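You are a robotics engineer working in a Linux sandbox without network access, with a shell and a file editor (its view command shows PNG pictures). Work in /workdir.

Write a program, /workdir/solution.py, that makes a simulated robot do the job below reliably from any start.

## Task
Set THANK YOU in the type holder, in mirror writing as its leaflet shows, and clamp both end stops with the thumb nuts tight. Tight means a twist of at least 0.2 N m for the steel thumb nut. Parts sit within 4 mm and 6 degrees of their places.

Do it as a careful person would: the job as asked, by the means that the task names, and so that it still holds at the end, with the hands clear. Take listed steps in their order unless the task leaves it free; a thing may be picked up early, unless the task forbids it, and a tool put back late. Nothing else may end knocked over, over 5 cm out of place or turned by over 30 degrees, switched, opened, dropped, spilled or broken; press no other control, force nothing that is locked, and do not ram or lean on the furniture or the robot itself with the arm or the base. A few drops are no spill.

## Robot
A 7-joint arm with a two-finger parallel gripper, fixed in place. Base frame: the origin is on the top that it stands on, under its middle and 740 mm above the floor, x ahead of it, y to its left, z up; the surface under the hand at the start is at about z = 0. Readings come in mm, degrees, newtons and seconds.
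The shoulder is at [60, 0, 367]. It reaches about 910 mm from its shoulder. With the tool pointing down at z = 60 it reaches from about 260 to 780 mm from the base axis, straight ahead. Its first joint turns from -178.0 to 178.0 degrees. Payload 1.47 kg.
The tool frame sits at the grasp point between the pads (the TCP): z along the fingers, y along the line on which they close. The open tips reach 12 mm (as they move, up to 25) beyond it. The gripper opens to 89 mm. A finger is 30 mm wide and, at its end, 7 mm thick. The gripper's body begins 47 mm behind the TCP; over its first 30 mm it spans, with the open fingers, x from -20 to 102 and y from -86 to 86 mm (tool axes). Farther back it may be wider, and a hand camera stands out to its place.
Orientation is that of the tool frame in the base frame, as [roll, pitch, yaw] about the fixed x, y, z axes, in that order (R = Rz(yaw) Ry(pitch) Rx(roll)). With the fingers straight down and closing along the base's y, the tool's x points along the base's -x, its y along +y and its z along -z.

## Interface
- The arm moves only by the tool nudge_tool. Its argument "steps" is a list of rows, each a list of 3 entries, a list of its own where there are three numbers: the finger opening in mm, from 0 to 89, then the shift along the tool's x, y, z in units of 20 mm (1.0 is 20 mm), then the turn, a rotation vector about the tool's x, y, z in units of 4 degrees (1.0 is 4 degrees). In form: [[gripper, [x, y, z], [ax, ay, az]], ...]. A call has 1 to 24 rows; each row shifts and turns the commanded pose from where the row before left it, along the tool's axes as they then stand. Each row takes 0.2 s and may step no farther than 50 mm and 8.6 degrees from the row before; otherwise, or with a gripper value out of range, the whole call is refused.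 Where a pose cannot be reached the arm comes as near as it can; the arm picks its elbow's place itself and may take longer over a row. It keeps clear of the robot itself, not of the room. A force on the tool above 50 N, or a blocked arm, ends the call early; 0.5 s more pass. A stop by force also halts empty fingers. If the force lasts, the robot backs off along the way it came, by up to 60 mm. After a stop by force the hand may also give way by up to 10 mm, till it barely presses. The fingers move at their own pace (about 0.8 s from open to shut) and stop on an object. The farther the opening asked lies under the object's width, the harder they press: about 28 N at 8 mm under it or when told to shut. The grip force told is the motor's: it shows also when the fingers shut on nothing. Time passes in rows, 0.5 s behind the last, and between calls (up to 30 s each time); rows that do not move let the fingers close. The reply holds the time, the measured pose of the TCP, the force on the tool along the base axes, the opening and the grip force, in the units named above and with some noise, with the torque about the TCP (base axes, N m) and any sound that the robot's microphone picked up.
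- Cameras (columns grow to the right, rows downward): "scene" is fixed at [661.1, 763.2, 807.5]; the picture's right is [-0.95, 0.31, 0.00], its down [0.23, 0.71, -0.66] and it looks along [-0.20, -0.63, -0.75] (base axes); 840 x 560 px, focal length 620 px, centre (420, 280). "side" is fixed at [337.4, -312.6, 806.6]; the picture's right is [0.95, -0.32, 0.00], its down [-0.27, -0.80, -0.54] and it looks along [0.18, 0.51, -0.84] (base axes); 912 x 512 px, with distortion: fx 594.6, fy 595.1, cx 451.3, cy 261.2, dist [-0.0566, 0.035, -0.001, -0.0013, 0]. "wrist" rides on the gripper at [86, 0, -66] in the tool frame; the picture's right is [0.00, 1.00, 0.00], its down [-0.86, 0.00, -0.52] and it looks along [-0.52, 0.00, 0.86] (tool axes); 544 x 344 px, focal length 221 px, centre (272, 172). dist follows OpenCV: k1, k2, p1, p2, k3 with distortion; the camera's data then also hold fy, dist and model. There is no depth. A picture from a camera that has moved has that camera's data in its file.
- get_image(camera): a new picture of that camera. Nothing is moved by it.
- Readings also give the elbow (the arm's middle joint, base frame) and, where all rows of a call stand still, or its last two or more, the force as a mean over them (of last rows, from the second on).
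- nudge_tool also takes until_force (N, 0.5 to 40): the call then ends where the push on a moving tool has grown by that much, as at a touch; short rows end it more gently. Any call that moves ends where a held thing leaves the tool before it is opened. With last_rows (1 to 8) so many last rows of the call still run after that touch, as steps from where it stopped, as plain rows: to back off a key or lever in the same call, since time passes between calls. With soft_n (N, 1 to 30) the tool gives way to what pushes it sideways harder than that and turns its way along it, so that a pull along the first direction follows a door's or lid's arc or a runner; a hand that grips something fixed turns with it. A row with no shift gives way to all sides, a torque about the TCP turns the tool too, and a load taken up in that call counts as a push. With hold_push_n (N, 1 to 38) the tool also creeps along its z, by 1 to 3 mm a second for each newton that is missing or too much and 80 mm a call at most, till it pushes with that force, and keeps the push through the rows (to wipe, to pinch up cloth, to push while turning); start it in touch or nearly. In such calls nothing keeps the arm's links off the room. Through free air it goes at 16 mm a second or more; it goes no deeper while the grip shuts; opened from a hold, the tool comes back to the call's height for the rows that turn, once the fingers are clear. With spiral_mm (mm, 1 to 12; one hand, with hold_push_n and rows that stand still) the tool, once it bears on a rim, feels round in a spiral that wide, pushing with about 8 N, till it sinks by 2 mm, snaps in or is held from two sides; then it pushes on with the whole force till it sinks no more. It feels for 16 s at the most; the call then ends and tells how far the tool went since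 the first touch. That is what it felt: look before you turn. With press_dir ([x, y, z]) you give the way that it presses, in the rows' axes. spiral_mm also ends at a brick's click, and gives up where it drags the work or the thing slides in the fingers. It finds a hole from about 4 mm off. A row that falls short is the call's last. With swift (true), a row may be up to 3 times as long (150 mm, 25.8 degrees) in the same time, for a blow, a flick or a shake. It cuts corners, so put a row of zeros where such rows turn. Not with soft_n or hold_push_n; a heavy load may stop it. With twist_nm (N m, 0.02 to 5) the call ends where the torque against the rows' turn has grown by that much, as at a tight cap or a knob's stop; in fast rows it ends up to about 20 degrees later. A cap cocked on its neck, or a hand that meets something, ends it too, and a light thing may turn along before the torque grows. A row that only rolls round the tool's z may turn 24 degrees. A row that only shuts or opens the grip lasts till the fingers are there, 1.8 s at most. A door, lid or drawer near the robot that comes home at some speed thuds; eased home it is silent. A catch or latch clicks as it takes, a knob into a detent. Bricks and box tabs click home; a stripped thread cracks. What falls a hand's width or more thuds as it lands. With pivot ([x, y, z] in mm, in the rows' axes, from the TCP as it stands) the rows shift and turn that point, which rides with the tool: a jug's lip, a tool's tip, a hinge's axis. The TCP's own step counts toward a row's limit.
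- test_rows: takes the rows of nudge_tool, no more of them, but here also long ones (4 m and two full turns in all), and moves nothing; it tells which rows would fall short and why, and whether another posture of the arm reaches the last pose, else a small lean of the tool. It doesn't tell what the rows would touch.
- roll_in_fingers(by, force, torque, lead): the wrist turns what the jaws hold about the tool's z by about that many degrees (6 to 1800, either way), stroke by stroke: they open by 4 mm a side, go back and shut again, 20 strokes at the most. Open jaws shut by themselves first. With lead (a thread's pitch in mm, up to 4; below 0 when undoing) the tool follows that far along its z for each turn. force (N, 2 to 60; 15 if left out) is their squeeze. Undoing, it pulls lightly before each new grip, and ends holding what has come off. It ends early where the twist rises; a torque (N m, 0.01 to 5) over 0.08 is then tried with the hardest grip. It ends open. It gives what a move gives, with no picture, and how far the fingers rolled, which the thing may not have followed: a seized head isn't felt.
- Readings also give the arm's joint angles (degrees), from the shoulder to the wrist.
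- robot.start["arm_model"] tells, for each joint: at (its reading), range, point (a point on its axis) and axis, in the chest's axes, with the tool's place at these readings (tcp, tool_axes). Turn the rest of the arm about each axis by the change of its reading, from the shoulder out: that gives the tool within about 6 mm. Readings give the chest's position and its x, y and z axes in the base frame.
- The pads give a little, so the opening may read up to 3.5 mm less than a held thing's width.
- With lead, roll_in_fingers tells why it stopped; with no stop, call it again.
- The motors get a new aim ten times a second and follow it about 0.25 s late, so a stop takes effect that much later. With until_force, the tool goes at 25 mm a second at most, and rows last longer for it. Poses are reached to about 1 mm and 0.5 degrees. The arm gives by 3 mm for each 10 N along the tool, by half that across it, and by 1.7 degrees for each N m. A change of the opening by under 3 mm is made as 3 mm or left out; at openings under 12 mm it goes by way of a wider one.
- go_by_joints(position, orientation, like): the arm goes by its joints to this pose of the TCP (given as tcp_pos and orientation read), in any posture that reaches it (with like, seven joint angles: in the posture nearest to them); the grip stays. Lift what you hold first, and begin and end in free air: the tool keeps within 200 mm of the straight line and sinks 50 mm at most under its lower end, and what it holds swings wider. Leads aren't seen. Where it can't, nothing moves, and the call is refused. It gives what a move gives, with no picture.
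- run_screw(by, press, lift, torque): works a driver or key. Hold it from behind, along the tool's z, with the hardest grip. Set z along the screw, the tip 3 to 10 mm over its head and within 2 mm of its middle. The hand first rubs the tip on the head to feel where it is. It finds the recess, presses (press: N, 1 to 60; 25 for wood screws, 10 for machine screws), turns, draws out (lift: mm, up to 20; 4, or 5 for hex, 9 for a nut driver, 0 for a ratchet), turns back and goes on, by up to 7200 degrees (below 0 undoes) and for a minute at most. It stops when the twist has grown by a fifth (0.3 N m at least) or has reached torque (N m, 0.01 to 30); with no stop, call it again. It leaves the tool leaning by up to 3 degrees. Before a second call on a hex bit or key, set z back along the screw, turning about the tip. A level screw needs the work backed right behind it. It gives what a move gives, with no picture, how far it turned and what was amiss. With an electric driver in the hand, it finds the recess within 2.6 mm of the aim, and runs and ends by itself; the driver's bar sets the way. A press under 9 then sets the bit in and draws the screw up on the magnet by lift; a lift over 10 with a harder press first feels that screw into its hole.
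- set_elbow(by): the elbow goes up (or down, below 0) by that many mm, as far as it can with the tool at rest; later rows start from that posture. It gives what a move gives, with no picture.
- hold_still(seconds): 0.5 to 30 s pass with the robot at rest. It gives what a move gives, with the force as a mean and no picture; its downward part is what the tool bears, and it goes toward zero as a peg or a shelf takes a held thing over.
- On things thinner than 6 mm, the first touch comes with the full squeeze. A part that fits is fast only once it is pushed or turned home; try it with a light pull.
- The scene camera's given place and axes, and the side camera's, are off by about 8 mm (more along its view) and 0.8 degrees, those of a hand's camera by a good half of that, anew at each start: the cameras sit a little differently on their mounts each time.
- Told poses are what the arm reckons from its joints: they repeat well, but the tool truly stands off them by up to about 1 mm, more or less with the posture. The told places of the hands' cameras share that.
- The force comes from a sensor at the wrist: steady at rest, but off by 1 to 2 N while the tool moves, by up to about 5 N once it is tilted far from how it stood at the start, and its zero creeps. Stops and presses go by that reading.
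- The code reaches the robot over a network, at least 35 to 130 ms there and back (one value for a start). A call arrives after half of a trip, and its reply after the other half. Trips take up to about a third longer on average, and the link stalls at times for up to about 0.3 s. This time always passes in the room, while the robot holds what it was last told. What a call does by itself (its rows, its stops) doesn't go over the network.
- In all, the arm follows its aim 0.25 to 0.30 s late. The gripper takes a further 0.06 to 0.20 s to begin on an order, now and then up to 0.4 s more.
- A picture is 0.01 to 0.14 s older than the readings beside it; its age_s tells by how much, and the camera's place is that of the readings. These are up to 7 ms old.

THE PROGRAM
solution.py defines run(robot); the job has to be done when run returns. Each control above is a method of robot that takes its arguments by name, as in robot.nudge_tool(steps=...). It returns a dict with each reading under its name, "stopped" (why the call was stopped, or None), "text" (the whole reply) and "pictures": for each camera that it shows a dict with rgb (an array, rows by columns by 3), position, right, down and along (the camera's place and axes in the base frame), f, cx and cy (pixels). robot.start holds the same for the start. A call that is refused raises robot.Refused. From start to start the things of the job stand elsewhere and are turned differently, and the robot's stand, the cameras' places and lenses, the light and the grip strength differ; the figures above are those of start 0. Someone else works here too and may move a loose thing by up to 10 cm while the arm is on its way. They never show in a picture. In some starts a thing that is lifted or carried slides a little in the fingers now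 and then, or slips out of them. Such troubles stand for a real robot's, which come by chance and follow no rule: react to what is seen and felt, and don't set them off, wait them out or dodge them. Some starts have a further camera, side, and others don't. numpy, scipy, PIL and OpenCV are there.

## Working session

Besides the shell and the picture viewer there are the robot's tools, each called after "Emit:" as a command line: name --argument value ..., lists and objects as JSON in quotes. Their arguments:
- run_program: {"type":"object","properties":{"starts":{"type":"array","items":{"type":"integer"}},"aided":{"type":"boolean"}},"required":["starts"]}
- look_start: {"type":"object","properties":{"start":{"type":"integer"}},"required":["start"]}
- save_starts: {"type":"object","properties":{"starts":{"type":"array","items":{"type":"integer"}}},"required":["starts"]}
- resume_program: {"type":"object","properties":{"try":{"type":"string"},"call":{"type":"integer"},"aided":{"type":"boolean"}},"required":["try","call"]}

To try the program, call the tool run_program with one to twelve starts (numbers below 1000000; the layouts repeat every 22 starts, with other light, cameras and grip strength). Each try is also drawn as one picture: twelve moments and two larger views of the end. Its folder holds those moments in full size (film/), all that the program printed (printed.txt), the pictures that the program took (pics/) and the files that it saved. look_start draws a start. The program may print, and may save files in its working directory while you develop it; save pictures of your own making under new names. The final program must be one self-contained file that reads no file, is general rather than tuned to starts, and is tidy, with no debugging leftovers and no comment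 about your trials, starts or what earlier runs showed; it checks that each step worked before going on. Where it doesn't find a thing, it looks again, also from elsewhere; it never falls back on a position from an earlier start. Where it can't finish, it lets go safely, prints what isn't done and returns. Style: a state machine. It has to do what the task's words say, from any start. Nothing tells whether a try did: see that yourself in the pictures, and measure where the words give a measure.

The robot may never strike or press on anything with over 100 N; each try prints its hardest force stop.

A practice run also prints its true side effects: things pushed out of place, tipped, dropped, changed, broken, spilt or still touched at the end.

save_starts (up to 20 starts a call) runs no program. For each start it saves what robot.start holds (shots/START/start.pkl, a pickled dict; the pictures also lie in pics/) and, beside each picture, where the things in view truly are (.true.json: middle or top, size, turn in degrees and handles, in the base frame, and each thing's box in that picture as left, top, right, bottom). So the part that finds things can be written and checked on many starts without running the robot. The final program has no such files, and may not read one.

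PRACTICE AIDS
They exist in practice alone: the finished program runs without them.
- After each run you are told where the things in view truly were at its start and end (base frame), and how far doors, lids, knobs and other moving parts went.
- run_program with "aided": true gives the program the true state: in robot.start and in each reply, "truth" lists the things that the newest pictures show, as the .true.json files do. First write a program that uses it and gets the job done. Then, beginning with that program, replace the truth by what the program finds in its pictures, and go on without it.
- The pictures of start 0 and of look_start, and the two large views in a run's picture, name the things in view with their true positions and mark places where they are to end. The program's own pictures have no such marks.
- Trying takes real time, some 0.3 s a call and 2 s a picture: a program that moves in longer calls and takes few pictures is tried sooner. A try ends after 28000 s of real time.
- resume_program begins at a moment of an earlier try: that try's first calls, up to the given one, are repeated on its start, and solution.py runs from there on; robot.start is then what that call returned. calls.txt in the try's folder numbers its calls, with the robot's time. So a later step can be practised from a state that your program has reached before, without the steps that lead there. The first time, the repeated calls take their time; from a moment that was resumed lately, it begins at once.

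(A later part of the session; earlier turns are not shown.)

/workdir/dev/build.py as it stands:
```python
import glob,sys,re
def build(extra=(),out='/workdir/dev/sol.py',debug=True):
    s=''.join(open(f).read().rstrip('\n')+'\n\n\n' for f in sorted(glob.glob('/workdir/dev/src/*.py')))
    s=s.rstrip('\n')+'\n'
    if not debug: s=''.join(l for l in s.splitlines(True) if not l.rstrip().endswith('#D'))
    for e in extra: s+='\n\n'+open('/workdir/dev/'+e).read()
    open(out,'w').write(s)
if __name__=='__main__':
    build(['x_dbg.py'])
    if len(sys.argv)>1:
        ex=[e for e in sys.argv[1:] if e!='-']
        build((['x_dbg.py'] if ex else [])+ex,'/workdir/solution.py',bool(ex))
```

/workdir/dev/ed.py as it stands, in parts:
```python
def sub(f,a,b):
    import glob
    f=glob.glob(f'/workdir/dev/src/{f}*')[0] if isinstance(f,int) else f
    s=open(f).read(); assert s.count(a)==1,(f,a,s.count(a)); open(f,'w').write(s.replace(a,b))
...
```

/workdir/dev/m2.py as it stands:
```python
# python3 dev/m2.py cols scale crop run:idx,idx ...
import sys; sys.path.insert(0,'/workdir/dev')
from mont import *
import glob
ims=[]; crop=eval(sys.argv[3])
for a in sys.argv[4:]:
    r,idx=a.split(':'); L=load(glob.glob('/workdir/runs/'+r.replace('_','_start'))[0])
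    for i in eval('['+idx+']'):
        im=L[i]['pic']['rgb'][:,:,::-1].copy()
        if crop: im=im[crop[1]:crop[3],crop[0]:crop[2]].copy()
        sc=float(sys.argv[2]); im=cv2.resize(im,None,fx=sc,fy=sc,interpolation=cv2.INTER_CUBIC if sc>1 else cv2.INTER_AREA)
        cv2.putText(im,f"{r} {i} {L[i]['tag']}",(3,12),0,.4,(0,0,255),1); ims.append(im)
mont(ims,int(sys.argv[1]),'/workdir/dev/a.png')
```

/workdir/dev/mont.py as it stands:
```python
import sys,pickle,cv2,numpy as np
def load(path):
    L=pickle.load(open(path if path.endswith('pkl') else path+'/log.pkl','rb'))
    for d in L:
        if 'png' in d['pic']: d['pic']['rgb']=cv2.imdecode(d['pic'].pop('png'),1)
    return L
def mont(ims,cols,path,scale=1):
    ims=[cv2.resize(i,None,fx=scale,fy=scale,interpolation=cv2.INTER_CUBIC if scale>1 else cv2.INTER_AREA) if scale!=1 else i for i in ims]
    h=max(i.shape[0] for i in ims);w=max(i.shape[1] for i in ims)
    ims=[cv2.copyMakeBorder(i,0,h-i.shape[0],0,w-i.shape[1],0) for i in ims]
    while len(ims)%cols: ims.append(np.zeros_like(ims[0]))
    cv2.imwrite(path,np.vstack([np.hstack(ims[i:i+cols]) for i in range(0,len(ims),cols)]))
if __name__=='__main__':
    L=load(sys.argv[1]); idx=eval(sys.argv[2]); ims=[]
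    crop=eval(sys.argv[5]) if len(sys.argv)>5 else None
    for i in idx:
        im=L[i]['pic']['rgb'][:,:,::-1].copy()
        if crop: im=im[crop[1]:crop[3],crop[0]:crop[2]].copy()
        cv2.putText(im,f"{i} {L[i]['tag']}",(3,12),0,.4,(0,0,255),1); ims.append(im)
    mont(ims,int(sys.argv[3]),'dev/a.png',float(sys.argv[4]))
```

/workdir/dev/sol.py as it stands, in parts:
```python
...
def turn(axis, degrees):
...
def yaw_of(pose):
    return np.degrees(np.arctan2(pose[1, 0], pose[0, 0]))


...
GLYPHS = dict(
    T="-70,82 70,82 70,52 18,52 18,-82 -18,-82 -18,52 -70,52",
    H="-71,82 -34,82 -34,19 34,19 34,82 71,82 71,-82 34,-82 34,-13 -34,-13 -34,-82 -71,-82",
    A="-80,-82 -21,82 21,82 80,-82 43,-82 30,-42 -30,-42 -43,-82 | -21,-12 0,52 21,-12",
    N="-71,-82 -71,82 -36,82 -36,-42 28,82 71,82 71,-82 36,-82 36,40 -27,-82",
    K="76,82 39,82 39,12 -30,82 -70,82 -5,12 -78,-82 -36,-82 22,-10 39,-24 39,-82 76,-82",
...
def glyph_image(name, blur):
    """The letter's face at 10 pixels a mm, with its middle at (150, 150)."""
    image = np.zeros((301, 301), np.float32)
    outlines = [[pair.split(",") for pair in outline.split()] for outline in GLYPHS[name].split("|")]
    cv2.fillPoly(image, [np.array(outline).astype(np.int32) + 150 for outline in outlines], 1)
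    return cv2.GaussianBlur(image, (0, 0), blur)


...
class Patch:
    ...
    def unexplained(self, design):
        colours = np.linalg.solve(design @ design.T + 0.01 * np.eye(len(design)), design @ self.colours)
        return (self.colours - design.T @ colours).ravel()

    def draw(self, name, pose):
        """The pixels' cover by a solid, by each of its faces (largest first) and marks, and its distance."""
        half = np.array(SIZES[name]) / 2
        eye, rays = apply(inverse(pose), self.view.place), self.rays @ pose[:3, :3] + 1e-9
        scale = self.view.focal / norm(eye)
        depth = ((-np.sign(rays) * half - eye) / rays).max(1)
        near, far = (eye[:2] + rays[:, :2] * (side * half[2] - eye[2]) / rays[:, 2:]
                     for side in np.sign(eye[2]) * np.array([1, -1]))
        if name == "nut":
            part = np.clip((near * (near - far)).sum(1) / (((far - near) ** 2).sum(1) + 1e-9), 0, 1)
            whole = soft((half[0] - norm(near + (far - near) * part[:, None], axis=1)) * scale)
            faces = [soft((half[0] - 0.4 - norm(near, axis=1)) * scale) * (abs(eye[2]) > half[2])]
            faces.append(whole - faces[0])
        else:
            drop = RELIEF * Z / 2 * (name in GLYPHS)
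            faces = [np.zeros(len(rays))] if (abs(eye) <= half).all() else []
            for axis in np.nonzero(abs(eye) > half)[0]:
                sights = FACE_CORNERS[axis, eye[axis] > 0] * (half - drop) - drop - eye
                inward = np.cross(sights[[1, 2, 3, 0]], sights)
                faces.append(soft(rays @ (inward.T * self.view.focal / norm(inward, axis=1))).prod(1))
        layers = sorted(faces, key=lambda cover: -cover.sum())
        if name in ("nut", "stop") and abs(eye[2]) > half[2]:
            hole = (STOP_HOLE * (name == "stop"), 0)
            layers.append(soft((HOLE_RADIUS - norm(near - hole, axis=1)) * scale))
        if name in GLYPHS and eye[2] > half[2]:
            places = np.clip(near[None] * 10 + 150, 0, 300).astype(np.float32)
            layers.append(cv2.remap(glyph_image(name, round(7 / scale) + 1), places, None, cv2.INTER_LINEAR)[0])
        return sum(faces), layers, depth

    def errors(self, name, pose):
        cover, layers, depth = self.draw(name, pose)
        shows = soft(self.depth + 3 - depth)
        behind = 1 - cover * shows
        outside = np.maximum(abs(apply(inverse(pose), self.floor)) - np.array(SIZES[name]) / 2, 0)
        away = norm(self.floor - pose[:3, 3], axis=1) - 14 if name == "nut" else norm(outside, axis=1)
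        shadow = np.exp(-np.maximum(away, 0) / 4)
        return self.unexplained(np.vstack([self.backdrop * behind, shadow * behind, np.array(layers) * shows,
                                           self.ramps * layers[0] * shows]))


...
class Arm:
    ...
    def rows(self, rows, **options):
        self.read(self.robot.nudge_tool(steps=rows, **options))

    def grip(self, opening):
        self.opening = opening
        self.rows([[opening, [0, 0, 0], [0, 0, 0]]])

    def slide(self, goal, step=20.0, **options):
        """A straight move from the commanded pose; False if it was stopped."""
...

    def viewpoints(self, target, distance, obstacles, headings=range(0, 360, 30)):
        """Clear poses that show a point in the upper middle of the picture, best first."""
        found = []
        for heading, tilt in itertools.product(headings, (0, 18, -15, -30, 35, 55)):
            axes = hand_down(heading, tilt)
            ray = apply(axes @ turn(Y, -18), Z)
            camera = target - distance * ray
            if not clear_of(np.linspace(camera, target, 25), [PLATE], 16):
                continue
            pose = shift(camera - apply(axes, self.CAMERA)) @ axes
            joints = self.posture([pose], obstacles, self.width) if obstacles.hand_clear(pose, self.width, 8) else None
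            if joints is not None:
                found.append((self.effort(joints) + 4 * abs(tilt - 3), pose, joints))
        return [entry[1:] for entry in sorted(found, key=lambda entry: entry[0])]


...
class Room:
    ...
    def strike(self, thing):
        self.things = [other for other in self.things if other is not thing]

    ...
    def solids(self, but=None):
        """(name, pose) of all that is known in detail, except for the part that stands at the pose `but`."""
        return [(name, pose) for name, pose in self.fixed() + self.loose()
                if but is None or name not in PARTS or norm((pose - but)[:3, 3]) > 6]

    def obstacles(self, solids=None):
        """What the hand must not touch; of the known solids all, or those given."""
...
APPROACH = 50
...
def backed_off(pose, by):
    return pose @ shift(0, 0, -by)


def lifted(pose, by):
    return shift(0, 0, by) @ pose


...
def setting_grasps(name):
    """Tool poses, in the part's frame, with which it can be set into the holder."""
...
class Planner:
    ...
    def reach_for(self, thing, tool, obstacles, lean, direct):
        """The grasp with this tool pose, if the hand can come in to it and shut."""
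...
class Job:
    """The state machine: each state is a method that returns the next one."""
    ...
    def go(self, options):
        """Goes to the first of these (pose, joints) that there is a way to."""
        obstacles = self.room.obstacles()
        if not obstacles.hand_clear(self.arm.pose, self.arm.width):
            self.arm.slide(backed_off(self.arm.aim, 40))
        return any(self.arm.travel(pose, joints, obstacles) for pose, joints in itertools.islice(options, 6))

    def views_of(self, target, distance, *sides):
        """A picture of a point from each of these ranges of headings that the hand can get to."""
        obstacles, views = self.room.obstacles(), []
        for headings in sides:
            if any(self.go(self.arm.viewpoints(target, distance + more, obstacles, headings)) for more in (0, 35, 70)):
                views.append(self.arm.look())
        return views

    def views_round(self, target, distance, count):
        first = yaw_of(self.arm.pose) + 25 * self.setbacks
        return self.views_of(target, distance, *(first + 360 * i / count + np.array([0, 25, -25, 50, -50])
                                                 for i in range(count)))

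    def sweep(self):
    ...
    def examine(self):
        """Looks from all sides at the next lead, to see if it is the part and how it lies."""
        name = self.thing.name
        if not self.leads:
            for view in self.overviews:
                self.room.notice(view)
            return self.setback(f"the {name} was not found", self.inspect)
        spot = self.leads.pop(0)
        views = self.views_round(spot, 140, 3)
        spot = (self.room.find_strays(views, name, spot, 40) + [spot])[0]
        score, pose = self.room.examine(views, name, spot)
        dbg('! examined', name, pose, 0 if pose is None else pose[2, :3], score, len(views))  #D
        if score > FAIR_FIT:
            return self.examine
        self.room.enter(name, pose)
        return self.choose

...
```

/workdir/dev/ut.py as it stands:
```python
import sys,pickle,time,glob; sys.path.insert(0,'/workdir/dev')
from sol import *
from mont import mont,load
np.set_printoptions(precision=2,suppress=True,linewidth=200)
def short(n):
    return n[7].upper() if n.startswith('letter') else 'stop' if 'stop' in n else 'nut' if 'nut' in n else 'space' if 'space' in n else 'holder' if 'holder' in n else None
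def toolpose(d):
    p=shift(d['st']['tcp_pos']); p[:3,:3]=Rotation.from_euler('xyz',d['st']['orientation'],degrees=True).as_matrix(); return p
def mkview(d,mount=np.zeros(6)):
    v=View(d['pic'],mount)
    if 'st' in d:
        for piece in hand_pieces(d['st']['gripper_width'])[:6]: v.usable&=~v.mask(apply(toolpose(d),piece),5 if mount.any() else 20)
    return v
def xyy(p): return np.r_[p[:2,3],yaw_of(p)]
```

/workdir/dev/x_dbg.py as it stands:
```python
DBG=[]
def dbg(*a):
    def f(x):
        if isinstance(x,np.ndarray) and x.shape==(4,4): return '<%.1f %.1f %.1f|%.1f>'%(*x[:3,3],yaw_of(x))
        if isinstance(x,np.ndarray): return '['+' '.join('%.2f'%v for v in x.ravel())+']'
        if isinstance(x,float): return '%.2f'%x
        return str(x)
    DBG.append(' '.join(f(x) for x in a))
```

```bash
cd /workdir/dev; python3 build.py; (python3 t15.py 025_0 025_1 > /tmp/a.txt &  python3 t15.py 025_7 025_15 > /tmp/b.txt; wait); cat /tmp/a.txt /tmp/b.txt
```

```text
025_0 30 A score 0.20 spot [ 2. -1.  3.] err [2.2 0.2 0. ] tilt 90 90 yaw 102 -45.0 t 0.0 7.6 
025_0 35 A score 0.19 spot [-0.  2.  0.] err [ 0.4  0.5 -0.5] tilt 0 0 yaw 73 73.0 t 0.0 7.9 
025_0 46 N score 0.24 spot [-0.  1.  0.] err [ 0.9  0.7 -0.5] tilt 0 0 yaw 116 116.0 t 0.0 9.4 
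025_0 52 N score 0.26 spot [-1. -1.  0.] err [ 0.3 -0.4 -0.5] tilt 0 0 yaw 117 117.0 t 0.1 7.7 
025_0 61 K score 0.23 spot [-0. -0.  0.] err [ 0.5 -0.3 -0.5] tilt 0 0 yaw 149 149.0 t 0.0 8.3 
025_0 76 Y score 0.19 spot [-1. -1.  1.] err [-0.6 -0.9  0.5] tilt 0 90 yaw -49 131.0 t 0.0 6.8 BAD
025_0 82 Y score 0.18 spot [1. 1. 7.] err [ 1.3 -0.3  0.5] tilt 0 90 yaw -136 -136.0 t 0.0 7.3 BAD
025_0 88 Y score 0.20 spot [-1.  0.  1.] err [-0.6 -0.2  0.5] tilt 0 90 yaw -106 74.0 t 0.0 8.3 BAD
025_0 94 Y score 0.14 spot [-1.  0.  1.] err [ 1.  -0.2  0.5] tilt 0 90 yaw 43 -136.0 t 0.0 7.1 BAD
025_0 100 Y score 0.15 spot [-0. -2.  1.] err [ 1.1 -1.1  0.5] tilt 0 90 yaw -136 -135.0 t 0.0 8.1 BAD
025_0 106 Y score 0.16 spot [-0. -1.  1.] err [ 0.   0.6 -0.5] tilt 90 90 yaw 74 75.0 t 0.0 6.8 
025_0 112 Y score 0.21 spot [ 0. -0.  1.] err [-0.6  0.7  0.5] tilt 0 90 yaw -135 45.0 t 0.0 6.2 BAD
025_0 118 Y score 0.19 spot [ 1. -0.  1.] err [1.3 0.5 0.5] tilt 0 90 yaw -106 -106.0 t 0.0 6.3 BAD
025_0 124 Y score 0.14 spot [-1. -1.  1.] err [ 0.1 -0.2 -0.5] tilt 90 90 yaw 43 44.0 t 0.0 7.7 
025_0 129 Y score 0.28 spot [-0.  1.  0.] err [ 0.4  0.3 -0.5] tilt 0 0 yaw 133 134.0 t 0.0 7.9 
025_0 138 O score 0.25 spot [-1. -1.  0.] err [ 0.4 -0.4 -0.5] tilt 0 0 yaw 156 156.0 t 0.0 8.7 
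025_0 155 stop score 0.30 spot [ 3. -0. -1.] err [ 0.7 -0.1 -0.5] tilt 0 0 yaw -5 -4.0 t 0.0 7.8 
025_0 166 stop score 0.51 spot [ 1. -0.  4.] err [ 0.8 -0.1  1.2] tilt 13 12 yaw -28 -27.0 t 0.0 8.8 
025_0 171 stop score 0.32 spot [-2.  1.  4.] err [ 0.2 -0.3 -0.5] tilt 0 0 yaw -28 -27.0 t 0.0 7.9 
025_0 182 nut score 0.42 spot [-1. -0.  0.] err [-0.1 -0.  -0.5] tilt 0 0 yaw -119 149.0 t 0.0 9.2 
025_1 22 T score 0.16 spot None err [0. 0. 0.] tilt 0 None yaw 68 None t 0.0 7.3 BAD
025_1 27 T score 0.20 spot None err [0. 0. 0.] tilt 0 None yaw -112 None t 0.0 8.3 BAD
025_1 32 T score 0.15 spot None err [0. 0. 0.] tilt 0 None yaw 68 None t 0.0 7.5 BAD
025_1 37 T score 0.15 spot None err [0. 0. 0.] tilt 0 None yaw 68 None t 0.0 8.6 BAD
025_1 42 T score 0.18 spot None err [0. 0. 0.] tilt 0 None yaw -112 None t 0.0 8.3 BAD
025_1 47 T score 0.18 spot None err [0. 0. 0.] tilt 0 None yaw -112 None t 0.0 5.2 BAD
025_1 51 T score 0.20 spot None err [0. 0. 0.] tilt 0 None yaw -112 None t 0.0 5.0 BAD
025_1 56 T score 0.20 spot None err [0. 0. 0.] tilt 0 None yaw 69 None t 0.0 3.8 BAD
025_1 61 T score 0.21 spot None err [0. 0. 0.] tilt 0 None yaw 68 None t 0.0 3.8 BAD
025_1 66 T score 0.19 spot None err [0. 0. 0.] tilt 0 None yaw 68 None t 0.0 3.4 BAD
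025_1 71 T score 0.18 spot None err [0. 0. 0.] tilt 0 None yaw 68 None t 0.0 3.2 BAD
025_1 76 T score 0.16 spot None err [0. 0. 0.] tilt 0 None yaw 68 None t 0.0 3.4 BAD
025_1 81 T score 0.24 spot None err [0. 0. 0.] tilt 0 None yaw -111 None t 0.0 3.7 BAD
025_1 86 T score 0.20 spot None err [0. 0. 0.] tilt 0 None yaw -112 None t 0.0 3.7 BAD
025_7 26 H score 0.44 spot [-0. -1.  0.] err [0.3 0.2 1.7] tilt 93 90 yaw -18 -10.0 t 0.0 9.7 
025_7 31 H score 0.20 spot [ 1. -0.  4.] err [-0.5  0.7  0. ] tilt 90 90 yaw -2 -117.0 t 0.0 7.1 
025_7 36 H score 0.19 spot [-0. -0.  7.] err [0.  0.7 0.5] tilt 0 90 yaw -38 143.0 t 0.0 9.2 BAD
025_7 42 H score 0.20 spot [0. 0. 7.] err [-0.8 -0.4  0.5] tilt 0 90 yaw 100 -80.0 t 0.1 9.0 BAD
025_7 48 H score 0.15 spot [-1. -1.  1.] err [-1.1 -0.2  0.5] tilt 0 90 yaw 97 -82.0 t 0.0 9.0 BAD
025_7 54 H score 0.20 spot [-1.  0.  7.] err [-1.2 -0.7  0.5] tilt 0 90 yaw 98 -81.0 t 0.0 6.4 BAD
025_7 60 H score 0.24 spot [ 0. -2.  1.] err [-0.9  0.1  0.5] tilt 180 90 yaw 99 -81.0 t 0.0 6.6 BAD
025_7 66 H score 0.40 spot [-10.  32.  42.] err [-5.2 24.2 34.4] tilt 68 90 yaw -171 -174.0 t 0.0 9.6 BAD
025_7 72 H score 0.20 spot [1. 1. 4.] err [0.7 0.9 0. ] tilt 90 90 yaw 95 -174.0 t 0.0 6.6 
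025_7 77 H score 0.15 spot [1. 0. 7.] err [0.8 0.1 0.5] tilt 0 90 yaw 92 92.0 t 0.0 8.5 BAD
025_7 83 H score 0.24 spot [ 1. -2.  1.] err [ 1.2 -0.1  0.5] tilt 0 90 yaw 100 100.0 t 0.0 7.9 BAD
025_7 89 H score 0.23 spot [ 1. -2.  1.] err [ 0.7 -0.3  0.5] tilt 0 90 yaw 100 101.0 t 0.0 8.3 BAD
025_7 95 H score 0.18 spot [1. 1. 7.] err [1.  0.  0.5] tilt 0 90 yaw 100 100.0 t 0.0 7.1 BAD
025_15 32 A score 0.19 spot [0. 0. 7.] err [1.  1.9 3.9] tilt 11 90 yaw -111 -111.0 t 0.0 8.3 BAD
025_15 40 A score 0.18 spot [-1.  2.  7.] err [0.8 2.2 3.7] tilt 10 90 yaw -106 -106.0 t 0.0 8.8 BAD
025_15 45 A score 0.25 spot [ 0. -2.  1.] err [-0.3 -0.1  0.5] tilt 0 90 yaw 75 -105.0 t 0.0 7.2 BAD
025_15 51 A score 0.24 spot [ 1. -1.  7.] err [-0.5 -0.2  0.5] tilt 0 90 yaw -57 -58.0 t 0.0 9.4 BAD
025_15 57 A score 0.25 spot [1. 1. 7.] err [1.8 0.3 0.5] tilt 0 90 yaw -60 120.0 t 0.0 8.2 BAD
025_15 63 A score 0.19 spot [-1. -1.  7.] err [0.4 1.3 4.9] tilt 10 90 yaw 119 -61.0 t 0.0 8.9 BAD
025_15 68 A score 0.22 spot [-1.  0.  7.] err [-0.7  0.3  0.5] tilt 0 90 yaw -61 -61.0 t 0.0 7.6 BAD
025_15 74 A score 0.25 spot [1. 0. 7.] err [-1.  -0.3  0.5] tilt 0 90 yaw -59 -61.0 t 0.0 8.7 BAD
025_15 80 A score 0.18 spot [ 0. -1.  7.] err [2.  1.9 4.5] tilt 10 90 yaw -60 119.0 t 0.0 8.0 BAD
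025_15 85 A score 0.23 spot [3. 1. 7.] err [ 1.5 -0.1  0.5] tilt 0 90 yaw 118 118.0 t 0.0 7.8 BAD
025_15 91 A score 0.20 spot [ 2. -1.  7.] err [ 1.8 -0.6  0.5] tilt 0 90 yaw 120 119.0 t 0.0 8.3 BAD
025_15 97 A score 0.23 spot [ 2. -0.  7.] err [1.4 0.3 0.5] tilt 0 90 yaw -60 119.0 t 0.0 7.1 BAD
```

```bash
cd /workdir; python3 dev/m2.py 6 2.2 "(212,45,332,165)" 025_0:76,77,78,94,95,96 025_7:36,37,38,60,61,62 025_15:32,33,34,45,46,47 025_0:30,31,32,35,36,37 025_7:26,27,28,31,32,33
```

```text
(no output)
```

View /workdir/dev/a.png

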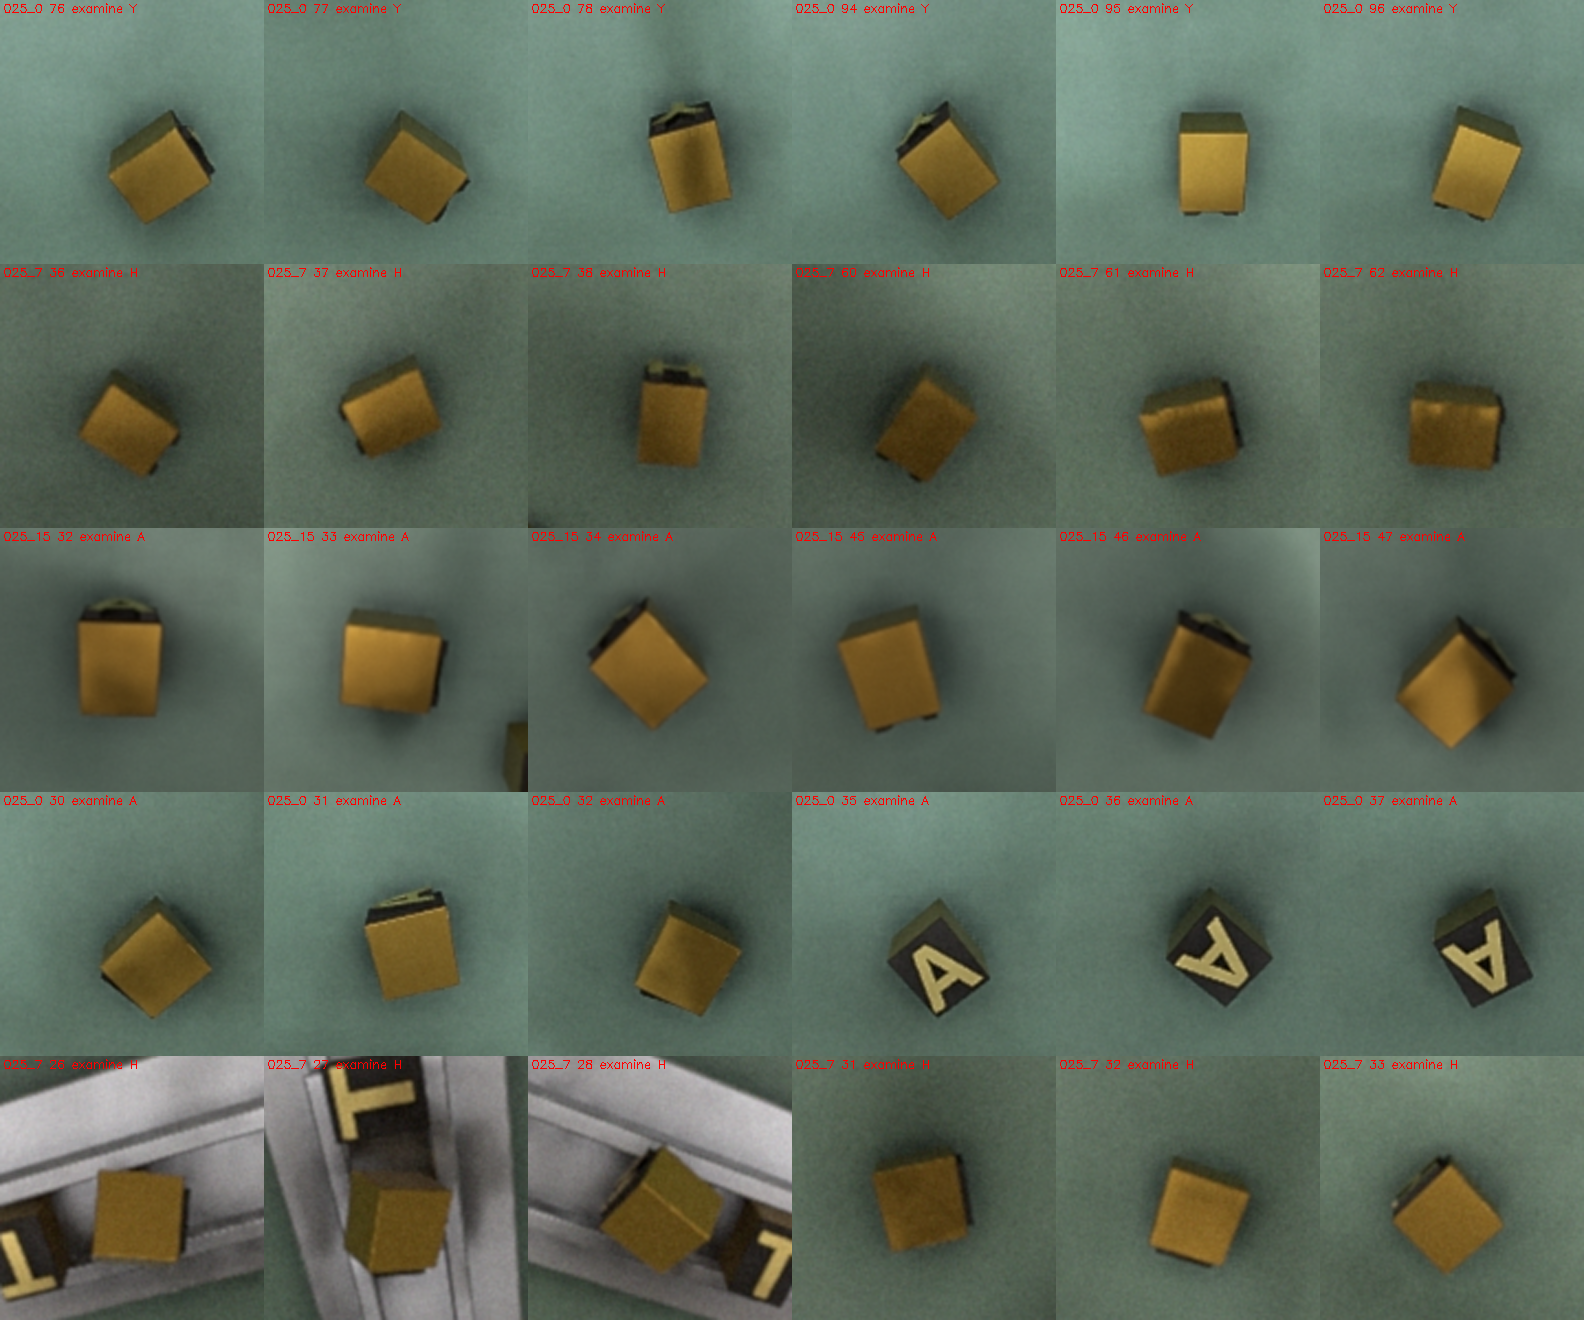

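```bash
cd /workdir/dev; cat ed.py; python3 - <<'E'
from ed import *
sub(50,'''        if name in GLYPHS and eye[2] > half[2]:
            places = np.clip(near[None] * 10 + 150, 0, 300).astype(np.float32)
            layers.append(cv2.remap(glyph_image(name, round(7 / scale) + 1), places, None, cv2.INTER_LINEAR)[0])
''','''        if name in GLYPHS:
            places = np.clip(near[None] * 10 + 150, 0, 300).astype(np.float32)
            glyph = cv2.remap(glyph_image(name, round(7 / scale) + 1), places, None, cv2.INTER_LINEAR)[0]
            layers.append((faces[-1] - glyph) * (eye[2] > half[2]))
''')
sub(50,'''        return self.unexplained(np.vstack([self.backdrop * behind, shadow * behind, np.array(layers) * shows,
                                           self.ramps * layers[0] * shows]))
''','''        design = [self.backdrop * behind, shadow * behind, np.array(layers) * shows, self.ramps * layers[0] * shows]
        # The ground round a raised letter is black, not brass.
        ground = np.maximum(layers[-1], 0) * shows * (name in GLYPHS)
        too_yellow = max(0, ground @ (self.colours[:, 2] - 22)) / np.sqrt(ground.sum() + 1)
        return np.append(self.unexplained(np.vstack(design)), too_yellow)
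''')
sub(60,'''    def viewpoints(self, target, distance, obstacles, headings=range(0, 360, 30)):
        """Clear poses that show a point in the upper middle of the picture, best first."""''','''    def viewpoints(self, target, distance, slant, obstacles, headings):
        """Clear poses that show a point in the upper middle of the picture, about `slant` off plumb; best first."""''')
sub(60,"(0, 18, -15, -30, 35, 55)","(0, 18, -12, -24, 35, 55)")
sub(60,"4 * abs(tilt - 3)","4 * abs(18 - tilt - slant)")
sub(80,"def views_of(self, target, distance, *sides):","def views_of(self, target, distance, *sides, slant=15):")
sub(80,'''            if any(self.go(self.arm.viewpoints(target, distance + more, obstacles, headings)) for more in (0, 35, 70)):
''','''            if any(self.go(self.arm.viewpoints(target, distance + more, slant, obstacles, headings))
                   for more in (0, 35, 70)):
''')
sub(80,'''    def views_round(self, target, distance, count):
        first = yaw_of(self.arm.pose) + 25 * self.setbacks
        return self.views_of(target, distance, *(first + 360 * i / count + np.array([0, 25, -25, 50, -50])
                                                 for i in range(count)))
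''','''    def views_round(self, target, distance, count, slant=15):
        first = yaw_of(self.arm.pose) + 25 * self.setbacks
        sides = (first + 360 * i / count + np.array([0, 25, -25, 50, -50]) for i in range(count))
        return self.views_of(target, distance, *sides, slant=slant)
''')
sub(80,"views = self.views_round(spot, 140, 3)","views = self.views_round(spot, 140, 3, slant=40)")
E
python3 build.py; (python3 t15.py 025_0 > /tmp/a.txt &  python3 t15.py 025_7 025_15 > /tmp/b.txt; wait); cat /tmp/a.txt /tmp/b.txt | cut -c1-120
```

```text
def sub(f,a,b):
    import glob
    f=glob.glob(f'/workdir/dev/src/{f}*')[0] if isinstance(f,int) else f
    s=open(f).read(); assert s.count(a)==1,(f,a,s.count(a)); open(f,'w').write(s.replace(a,b))
def between(f,a,b,new):
    import glob
    f=glob.glob(f'/workdir/dev/src/{f}*')[0] if isinstance(f,int) else f
    s=open(f).read(); i=s.index(a); j=s.index(b,i) if b else len(s); open(f,'w').write(s[:i]+new+s[j:])
025_0 30 A score 0.20 spot [ 2. -1.  3.] err [0.7 0.6 0. ] tilt 90 90 yaw 116 -45.0 t 0.0 8.7 
025_0 35 A score 0.19 spot [-0.  2.  0.] err [ 0.4  0.5 -0.5] tilt 0 0 yaw 73 73.0 t 0.0 9.0 
025_0 46 N score 0.24 spot [-0.  1.  0.] err [ 0.9  0.7 -0.5] tilt 0 0 yaw 116 116.0 t 0.0 9.1 
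025_0 52 N score 0.26 spot [-1. -1.  0.] err [ 0.3 -0.4 -0.5] tilt 0 0 yaw 117 117.0 t 0.0 8.6 
025_0 61 K score 0.23 spot [-0. -0.  0.] err [ 0.5 -0.3 -0.5] tilt 0 0 yaw 149 149.0 t 0.0 9.1 
025_0 76 Y score 0.25 spot [-1. -1.  1.] err [-0.6 -0.5  0.5] tilt 180 90 yaw -49 131.0 t 0.0 8.7 BAD
025_0 82 Y score 0.21 spot [1. 1. 7.] err [ 1.4 -0.1  0.5] tilt 180 90 yaw -136 -136.0 t 0.0 7.9 BAD
025_0 88 Y score 0.27 spot [-1.  0.  1.] err [-0.4 -0.1  0.5] tilt 180 90 yaw 74 74.0 t 0.0 7.3 BAD
025_0 94 Y score 0.18 spot [-1.  0.  1.] err [ 1.3 -0.3  0.5] tilt 180 90 yaw -137 -136.0 t 0.0 8.3 BAD
025_0 100 Y score 0.21 spot [-0. -2.  1.] err [ 1.3 -1.   0.5] tilt 180 90 yaw 45 -135.0 t 0.0 9.7 BAD
025_0 106 Y score 0.16 spot [-0. -1.  1.] err [ 0.   0.6 -0.5] tilt 90 90 yaw 74 75.0 t 0.0 8.0 
025_0 112 Y score 0.20 spot [ 0. -0.  1.] err [-0.   0.  -0.5] tilt 90 90 yaw -136 45.0 t 0.0 7.4 
025_0 118 Y score 0.23 spot [ 1. -0.  1.] err [1.4 0.6 0.5] tilt 180 90 yaw -105 -106.0 t 0.0 7.9 BAD
025_0 124 Y score 0.14 spot [-1. -1.  1.] err [ 0.1 -0.2 -0.5] tilt 90 90 yaw 43 44.0 t 0.0 7.9 
025_0 129 Y score 0.28 spot [-0.  1.  0.] err [ 0.4  0.3 -0.5] tilt 0 0 yaw 133 134.0 t 0.0 8.2 
025_0 138 O score 0.25 spot [-1. -1.  0.] err [ 0.4 -0.4 -0.5] tilt 0 0 yaw 155 156.0 t 0.0 7.1 
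025_0 155 stop score 0.30 spot [ 3. -0. -1.] err [ 0.7 -0.1 -0.5] tilt 0 0 yaw -5 -4.0 t 0.0 6.9 
025_0 166 stop score 0.51 spot [ 1. -0.  4.] err [ 0.8 -0.1  1.2] tilt 13 12 yaw -28 -27.0 t 0.0 8.9 
025_0 171 stop score 0.32 spot [-2.  1.  4.] err [ 0.2 -0.3 -0.5] tilt 0 0 yaw -28 -27.0 t 0.0 8.3 
025_0 182 nut score 0.42 spot [-1. -0.  0.] err [-0.1 -0.  -0.5] tilt 0 0 yaw -119 149.0 t 0.0 8.9 
025_7 26 H score 0.44 spot [-0. -1.  0.] err [0.2 0.2 1.7] tilt 93 90 yaw -17 -10.0 t 0.0 9.5 
025_7 31 H score 0.20 spot [ 1. -0.  4.] err [-0.5  0.7  0. ] tilt 90 90 yaw -7 -117.0 t 0.0 8.5 
025_7 36 H score 0.18 spot [-0. -0.  7.] err [0.1 0.7 0.5] tilt 180 90 yaw 142 143.0 t 0.0 8.6 BAD
025_7 42 H score 0.17 spot [0. 0. 7.] err [-0.6 -0.2  0.5] tilt 180 90 yaw -80 -80.0 t 0.0 9.3 BAD
025_7 48 H score 0.15 spot [-1. -1.  1.] err [-0.9  0.1  0.5] tilt 180 90 yaw 97 -82.0 t 0.0 8.8 BAD
025_7 54 H score 0.17 spot [-1.  0.  7.] err [-1.1 -0.5  0.5] tilt 180 90 yaw 98 -81.0 t 0.0 8.7 BAD
025_7 60 H score 0.24 spot [ 0. -2.  1.] err [-0.9  0.1  0.5] tilt 180 90 yaw 99 -81.0 t 0.0 8.1 BAD
025_7 66 H score 0.40 spot [-10.  32.  42.] err [-5.2 24.2 34.4] tilt 68 90 yaw -171 -174.0 t 0.0 8.6 BAD
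025_7 72 H score 0.20 spot [1. 1. 4.] err [ 0.8 -0.6  0. ] tilt 90 90 yaw 91 -174.0 t 0.0 8.9 
025_7 77 H score 0.15 spot [1. 0. 7.] err [0.8 0.4 0.5] tilt 180 90 yaw 92 92.0 t 0.0 9.2 BAD
025_7 83 H score 0.23 spot [ 1. -2.  1.] err [1.1 0.2 0.5] tilt 180 90 yaw -80 100.0 t 0.0 8.6 BAD
025_7 89 H score 0.22 spot [ 1. -2.  1.] err [ 0.5 -0.1  0.5] tilt 180 90 yaw 100 101.0 t 0.0 8.8 BAD
025_7 95 H score 0.16 spot [1. 1. 7.] err [1.  0.3 0.5] tilt 180 90 yaw -80 100.0 t 0.0 8.1 BAD
025_15 32 A score 0.20 spot [0. 0. 7.] err [-0.2  0.4  0.5] tilt 180 90 yaw -110 -111.0 t 0.0 6.8 BAD
025_15 40 A score 0.19 spot [-1.  2.  7.] err [-0.   0.7  0.5] tilt 180 90 yaw 74 -106.0 t 0.0 9.1 BAD
025_15 45 A score 0.22 spot [ 0. -2.  1.] err [-0.2  0.2  0.5] tilt 180 90 yaw 75 -105.0 t 0.0 7.8 BAD
025_15 51 A score 0.20 spot [ 1. -1.  7.] err [-0.2 -0.4  0.5] tilt 180 90 yaw 123 -58.0 t 0.0 8.7 BAD
025_15 57 A score 0.21 spot [1. 1. 7.] err [1.9 0.5 0.5] tilt 180 90 yaw -60 120.0 t 0.0 7.8 BAD
025_15 63 A score 0.22 spot [-1. -1.  7.] err [-0.8  0.3  0.5] tilt 180 90 yaw -60 -61.0 t 0.0 9.0 BAD
025_15 68 A score 0.19 spot [-1.  0.  7.] err [-0.4  0.1  0.5] tilt 180 90 yaw 119 -61.0 t 0.0 6.0 BAD
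025_15 74 A score 0.22 spot [1. 0. 7.] err [-0.8 -0.1  0.5] tilt 180 90 yaw 120 -61.0 t 0.0 4.3 BAD
025_15 80 A score 0.20 spot [ 0. -1.  7.] err [1.2 0.1 0.5] tilt 180 90 yaw 119 119.0 t 0.0 4.3 BAD
025_15 85 A score 0.19 spot [3. 1. 7.] err [1.6 0.1 0.5] tilt 180 90 yaw -62 118.0 t 0.0 3.8 BAD
025_15 91 A score 0.17 spot [ 2. -1.  7.] err [ 1.7 -0.4  0.5] tilt 180 90 yaw 120 119.0 t 0.0 4.0 BAD
025_15 97 A score 0.19 spot [ 2. -0.  7.] err [1.6 0.1 0.5] tilt 180 90 yaw 120 119.0 t 0.0 4.3 BAD
```

```bash
cd /workdir/dev; cat x_dbg.py; cat > x_e2.py <<'E'
# data: tumble every part and take the examining pictures
def _choose(s):
    if not hasattr(s,'queue'):
        s.queue=[t for t in s.room.things if t.name in GLYPHS or t.name=='space']+[t for t in s.room.things if t.name in('stop','nut')][:3]; s.rng=np.random.default_rng(int(s.arm.pose[0,3]*100)%1000)
    s.setbacks=0
    while s.queue:
        t=s.thing=s.queue.pop(0)
        if t not in s.room.things: continue
        ob=s.room.obstacles(s.room.solids(but=t.pose))
        gs=[g for g in (s.planner.reach_for(t,tool,ob,0,True) for tool in setting_grasps(t.name)) if g]
        if not gs: continue
        g=s.grasp=gs[0]; s.arm.grip(g.opening); hand=t.pose@g.tool
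        if not s.go([(backed_off(hand,APPROACH),g.joints)]): continue
        s.arm.slide(hand,6,until_force=8); s.arm.grip(0); w=s.arm.width
        if w<10: s.arm.grip(37); s.arm.slide(backed_off(hand,50)); continue
        s.room.strike(t)
        s.arm.slide(lifted(hand,70),12)
        a=s.rng.uniform(0,6.3); ax=np.array([np.cos(a),np.sin(a),0])
        s.arm.slide(s.arm.aim@turn(ax,s.rng.uniform(25,48)),12)
        s.arm.grip(w+16); s.arm.rows([[37,[0,0,0],[0,0,0]]]*3); s.arm.opening=37
        s.arm.slide(lifted(hand,80),12)
        t.looks=0
        return s.search
    return None
Job.choose=_choose
_ex=Job.examine
def _examine(s):
    r=_ex(s)
    return s.choose
_examine.__name__='examine'
Job.examine=_examine
E
python3 build.py x_tap.py x_e2.py
```

```text
DBG=[]
def dbg(*a):
    def f(x):
        if isinstance(x,np.ndarray) and x.shape==(4,4): return '<%.1f %.1f %.1f|%.1f>'%(*x[:3,3],yaw_of(x))
        if isinstance(x,np.ndarray): return '['+' '.join('%.2f'%v for v in x.ravel())+']'
        if isinstance(x,float): return '%.2f'%x
        return str(x)
    DBG.append(' '.join(f(x) for x in a))
```

Emit:
run_program --starts '[0,7,15,4]' --aided true

```text
start 0: the program ran to its end; ended at 427 s after 269 calls; force stops 0; side effects: ty e tipped; ty r tipped; ty v tipped; ty v was pushed out of place; ty e was pushed out of place; ty r was pushed out of place; picture: runs/026_start0/film.png
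truly, at the start (base frame, mm): type holder middle [488.0, 149.0, 19.0], turned -135.0 degrees; letter t type middle [531.0, 395.0, 12.0], turned -9.0 degrees; letter h type middle [483.0, 33.0, 12.0], turned -2.0 degrees; letter a type middle [734.0, 136.0, 12.0], turned -179.0 degrees; letter n type middle [380.0, -83.0, 12.0], turned -70.0 degrees; letter k type middle [759.0, 396.0, 12.0], turned 148.0 degrees; brass space middle [468.0, -121.0, 10.0], turned -105.0 degrees; letter y type middle [394.0, 149.0, 12.0], turned -142.0 degrees; letter o type middle [246.0, 58.0, 12.0], turned 156.0 degrees; letter u type middle [473.0, 246.0, 12.0], turned 45.0 degrees; black end stop middle [560.0, 92.0, 8.0], turned -41.0 degrees; black end stop middle [539.0, 12.0, 8.0], turned 38.0 degrees; steel thumb nut middle [635.0, 235.0, 7.0], turned 177.0 degrees; steel thumb nut middle [441.0, -9.0, 7.0], turned 17.0 degrees; letter e type middle [696.0, 315.0, 12.0], turned -132.0 degrees
truly, at the end (base frame, mm): 
 examined A <762.4 155.6 11.5|-57.6> [0.00 -0.00 -1.00] 0.16 3
! examined nut <515.7 -185.1 6.5|36.0> [-0.00 -0.00 1.00] 0.87 3
! examined stop <581.8 94.7 7.5|53.2> [0.00 -0.00 1.00] 0.30 3
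! examined stop <556.2 21.8 7.5|-141.7> [-0.00 0.00 1.00] 0.30 3
END clock 427.30 calls 269 pics 78 cpu 59.71

start 7: the program ran to its end; ended at 258 s after 164 calls; force stops 0; side effects: ty e tipped; ty e was pushed out of place; picture: runs/026_start7/film.png
truly, at the start (base frame, mm): type holder middle [108.0, 438.0, 19.0], turned -80.0 degrees; letter t type middle [354.0, 493.0, 12.0], turned 135.0 degrees; letter h type middle [376.0, 3.0, 12.0], turned -12.0 degrees; letter a type middle [412.0, 149.0, 12.0], turned -45.0 degrees; letter n type middle [286.0, 4.0, 12.0], turned -168.0 degrees; letter k type middle [454.0, 571.0, 12.0], turned 82.0 degrees; brass space middle [253.0, 234.0, 10.0], turned 121.0 degrees; letter y type middle [272.0, 702.0, 12.0], turned 108.0 degrees; letter o type middle [358.0, 73.0, 12.0], turned 167.0 degrees; letter u type middle [258.0, 315.0, 12.0], turned 35.0 degrees; black end stop middle [371.0, 309.0, 8.0], turned 170.0 degrees; black end stop middle [300.0, 68.0, 8.0], turned 78.0 degrees; steel thumb nut middle [309.0, 389.0, 7.0], turned 111.0 degrees; steel thumb nut middle [404.0, -122.0, 7.0], turned 180.0 degrees; letter e type middle [270.0, 515.0, 12.0], turned -87.0 degrees
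truly, at the end (base frame, mm): type holder middle [108.0, 438.0, 19.0], turned -80.0 degrees; letter t type middle [540.0, 462.0, 8.0], turned 168.0 degrees; letter h type middle [376.0, 3.0, 12.0], turned -12.0 degrees; letter a type middle [412.0, 149.0, 12.0], turned -45.0 degrees; letter n type middle [286.0, 4.0, 12.0], turned -168.0 degrees; letter k type middle [454.0, 571.0, 12.0], turned 82.0 degrees; brass space middle [253.0, 234.0, 10.0], turned 121.0 degrees; letter y type middle [272.0, 702.0, 12.0], turned 108.0 degrees; letter o type middle [358.0, 73.0, 12.0], turned 167.0 degrees; letter u type middle [288.0, 446.0, 11.0], turned -136.0 degrees; black end stop middle [397.0, 299.0, 8.0], turned -175.0 degrees; black end stop middle [267.0, 81.0, 11.0], turned 45.0 degrees; steel thumb nut middle [347.0, 405.0, 7.0], turned 91.0 degrees; steel thumb nut middle [404.0, -122.0, 7.0], turned 180.0 degrees; letter v type middle [200.0, -10.0, 12.0], turned -90.0 degrees; letter r type middle [270.0, -70.0, 12.0], turned -90.0 degrees

! examined U <288.2 445.2 10.5|-136.6> [-0.00 -1.00 0.00] 0.22 3
! examined T <201.6 -306.5 10.5|0.8> [0.00 -1.00 -0.00] 0.83 2
! examined stop <346.9 405.2 8.4|41.1> [0.93 -0.35 0.12] 0.80 3
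! examined stop <267.6 80.8 10.5|44.5> [0.00 1.00 0.00] 0.30 3
END clock 258.20 calls 164 pics 47 cpu 32.67

start 15: the program ran to its end; ended at 471 s after 306 calls; force stops 0; side effects: ty e tipped; ty r tipped; ty r was pushed out of place; ty e was pushed out of place; picture: runs/026_start15/film.png
truly, at the start (base frame, mm): type holder middle [306.0, 88.0, 19.0], turned -60.0 degrees; letter t type middle [519.0, 109.0, 12.0], turned -89.0 degrees; letter h type middle [363.0, -241.0, 12.0], turned -145.0 degrees; letter a type middle [472.0, 208.0, 12.0], turned -116.0 degrees; letter n type middle [204.0, -155.0, 12.0], turned 149.0 degrees; letter k type middle [456.0, 75.0, 12.0], turned -123.0 degrees; brass space middle [101.0, -231.0, 10.0], turned 81.0 degrees; letter y type middle [492.0, 149.0, 12.0], turned -101.0 degrees; letter o type middle [161.0, -52.0, 12.0], turned -8.0 degrees; letter u type middle [734.0, 191.0, 12.0], turned -177.0 degrees; black end stop middle [343.0, 299.0, 8.0], turned -180.0 degrees; black end stop middle [254.0, -193.0, 8.0], turned 9.0 degrees; steel thumb nut middle [505.0, 41.0, 7.0], turned -90.0 degrees; steel thumb nut middle [521.0, -24.0, 7.0], turned -161.0 degrees; type leaflet middle [662.0, -139.0, 133.0], turned -137.0 degrees; letter e type middle [590.0, 209.0, 12.0], turned -132.0 degrees
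truly, at the end (base frame, mm): type holder middle [306.0, 88.0, 19.0], turned -60.0 degrees; letter t type middle [648.0, 100.0, 8.0], turned 140.0 degrees; letter h type middle [489.0, -311.0, 8.0], turned -65.0 degrees; letter a type middle [364.0, 123.0, 9.0], turned 62.0 degrees; letter n type middle [327.0, -105.0, 11.0], turned -46.0 degrees; letter k type middle [434.0, 42.0, 9.0], turned 58.0 degrees; brass space middle [-75.0, -279.0, 10.0], turned -144.0 degrees; letter y type middle [550.0, 39.0, 11.0], turned -77.0 degrees; letter o type middle [161.0, -52.0, 12.0], turned -8.0 degrees; letter u type middle [731.0, 195.0, 8.0], turned 6.0 degrees; black end stop middle [322.0, 302.0, 8.0], turned 109.0 degrees; black end stop middle [260.0, -195.0, 8.0], turned 10.0 degrees; steel thumb nut middle [502.0, 17.0, 7.0], turned -104.0 degrees; steel thumb nut middle [562.0, 16.0, 7.0], turned 150.0 degrees; letter e type middle [610.0, 86.0, 8.0], turned -108.0 degrees; letter v type middle [170.0, -113.0, 12.0], turned -135.0 degrees
ined space <-75.5 -279.2 9.5|35.2> [-0.00 -0.00 1.00] 0.23 3
! examined H <489.7 -313.0 8.0|163.0> [-1.00 -0.00 0.00] 0.15 2
! examined nut <562.4 15.7 6.5|-108.9> [-0.00 -0.00 1.00] 0.47 3
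! examined stop <322.7 301.8 7.5|108.2> [-0.00 -0.00 1.00] 0.31 3
END clock 471.30 calls 306 pics 83 cpu 58.44

start 4: the program ran to its end; ended at 371 s after 231 calls; force stops 0; side effects: ty e tipped; ty e was pushed out of place; picture: runs/026_start4/film.png
truly, at the start (base frame, mm): type holder middle [240.0, -141.0, 19.0], turned -114.0 degrees; letter t type middle [553.0, -315.0, 12.0], turned 108.0 degrees; letter h type middle [-69.0, -313.0, 12.0], turned 145.0 degrees; letter a type middle [580.0, -454.0, 12.0], turned 75.0 degrees; letter n type middle [-103.0, -439.0, 12.0], turned 71.0 degrees; letter k type middle [471.0, -305.0, 12.0], turned 121.0 degrees; brass space middle [20.0, -309.0, 10.0], turned -138.0 degrees; letter y type middle [557.0, -106.0, 12.0], turned -99.0 degrees; letter o type middle [64.0, -343.0, 12.0], turned -29.0 degrees; letter u type middle [478.0, -257.0, 12.0], turned -90.0 degrees; black end stop middle [295.0, -366.0, 8.0], turned 102.0 degrees; black end stop middle [-166.0, -315.0, 8.0], turned -90.0 degrees; steel thumb nut middle [58.0, -223.0, 7.0], turned -44.0 degrees; steel thumb nut middle [-17.0, -252.0, 7.0], turned 19.0 degrees; type leaflet middle [262.0, -528.0, 133.0], turned -179.0 degrees; letter e type middle [515.0, -270.0, 12.0], turned -177.0 degrees
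truly, at the end (base frame, mm): 
examined Y <357.3 10.6 8.5|-95.0> [1.00 -0.00 -0.00] 0.22 3
! examined stop <568.0 107.4 36.6|-179.8> [-0.87 0.48 0.14] 0.65 3
! examined nut <51.7 -247.8 6.5|-127.9> [0.00 0.00 1.00] 0.31 3
! examined nut <63.0 -232.3 6.5|-24.7> [-0.00 -0.00 1.00] 0.41 3
END clock 370.60 calls 231 pics 68 cpu 48.19
```

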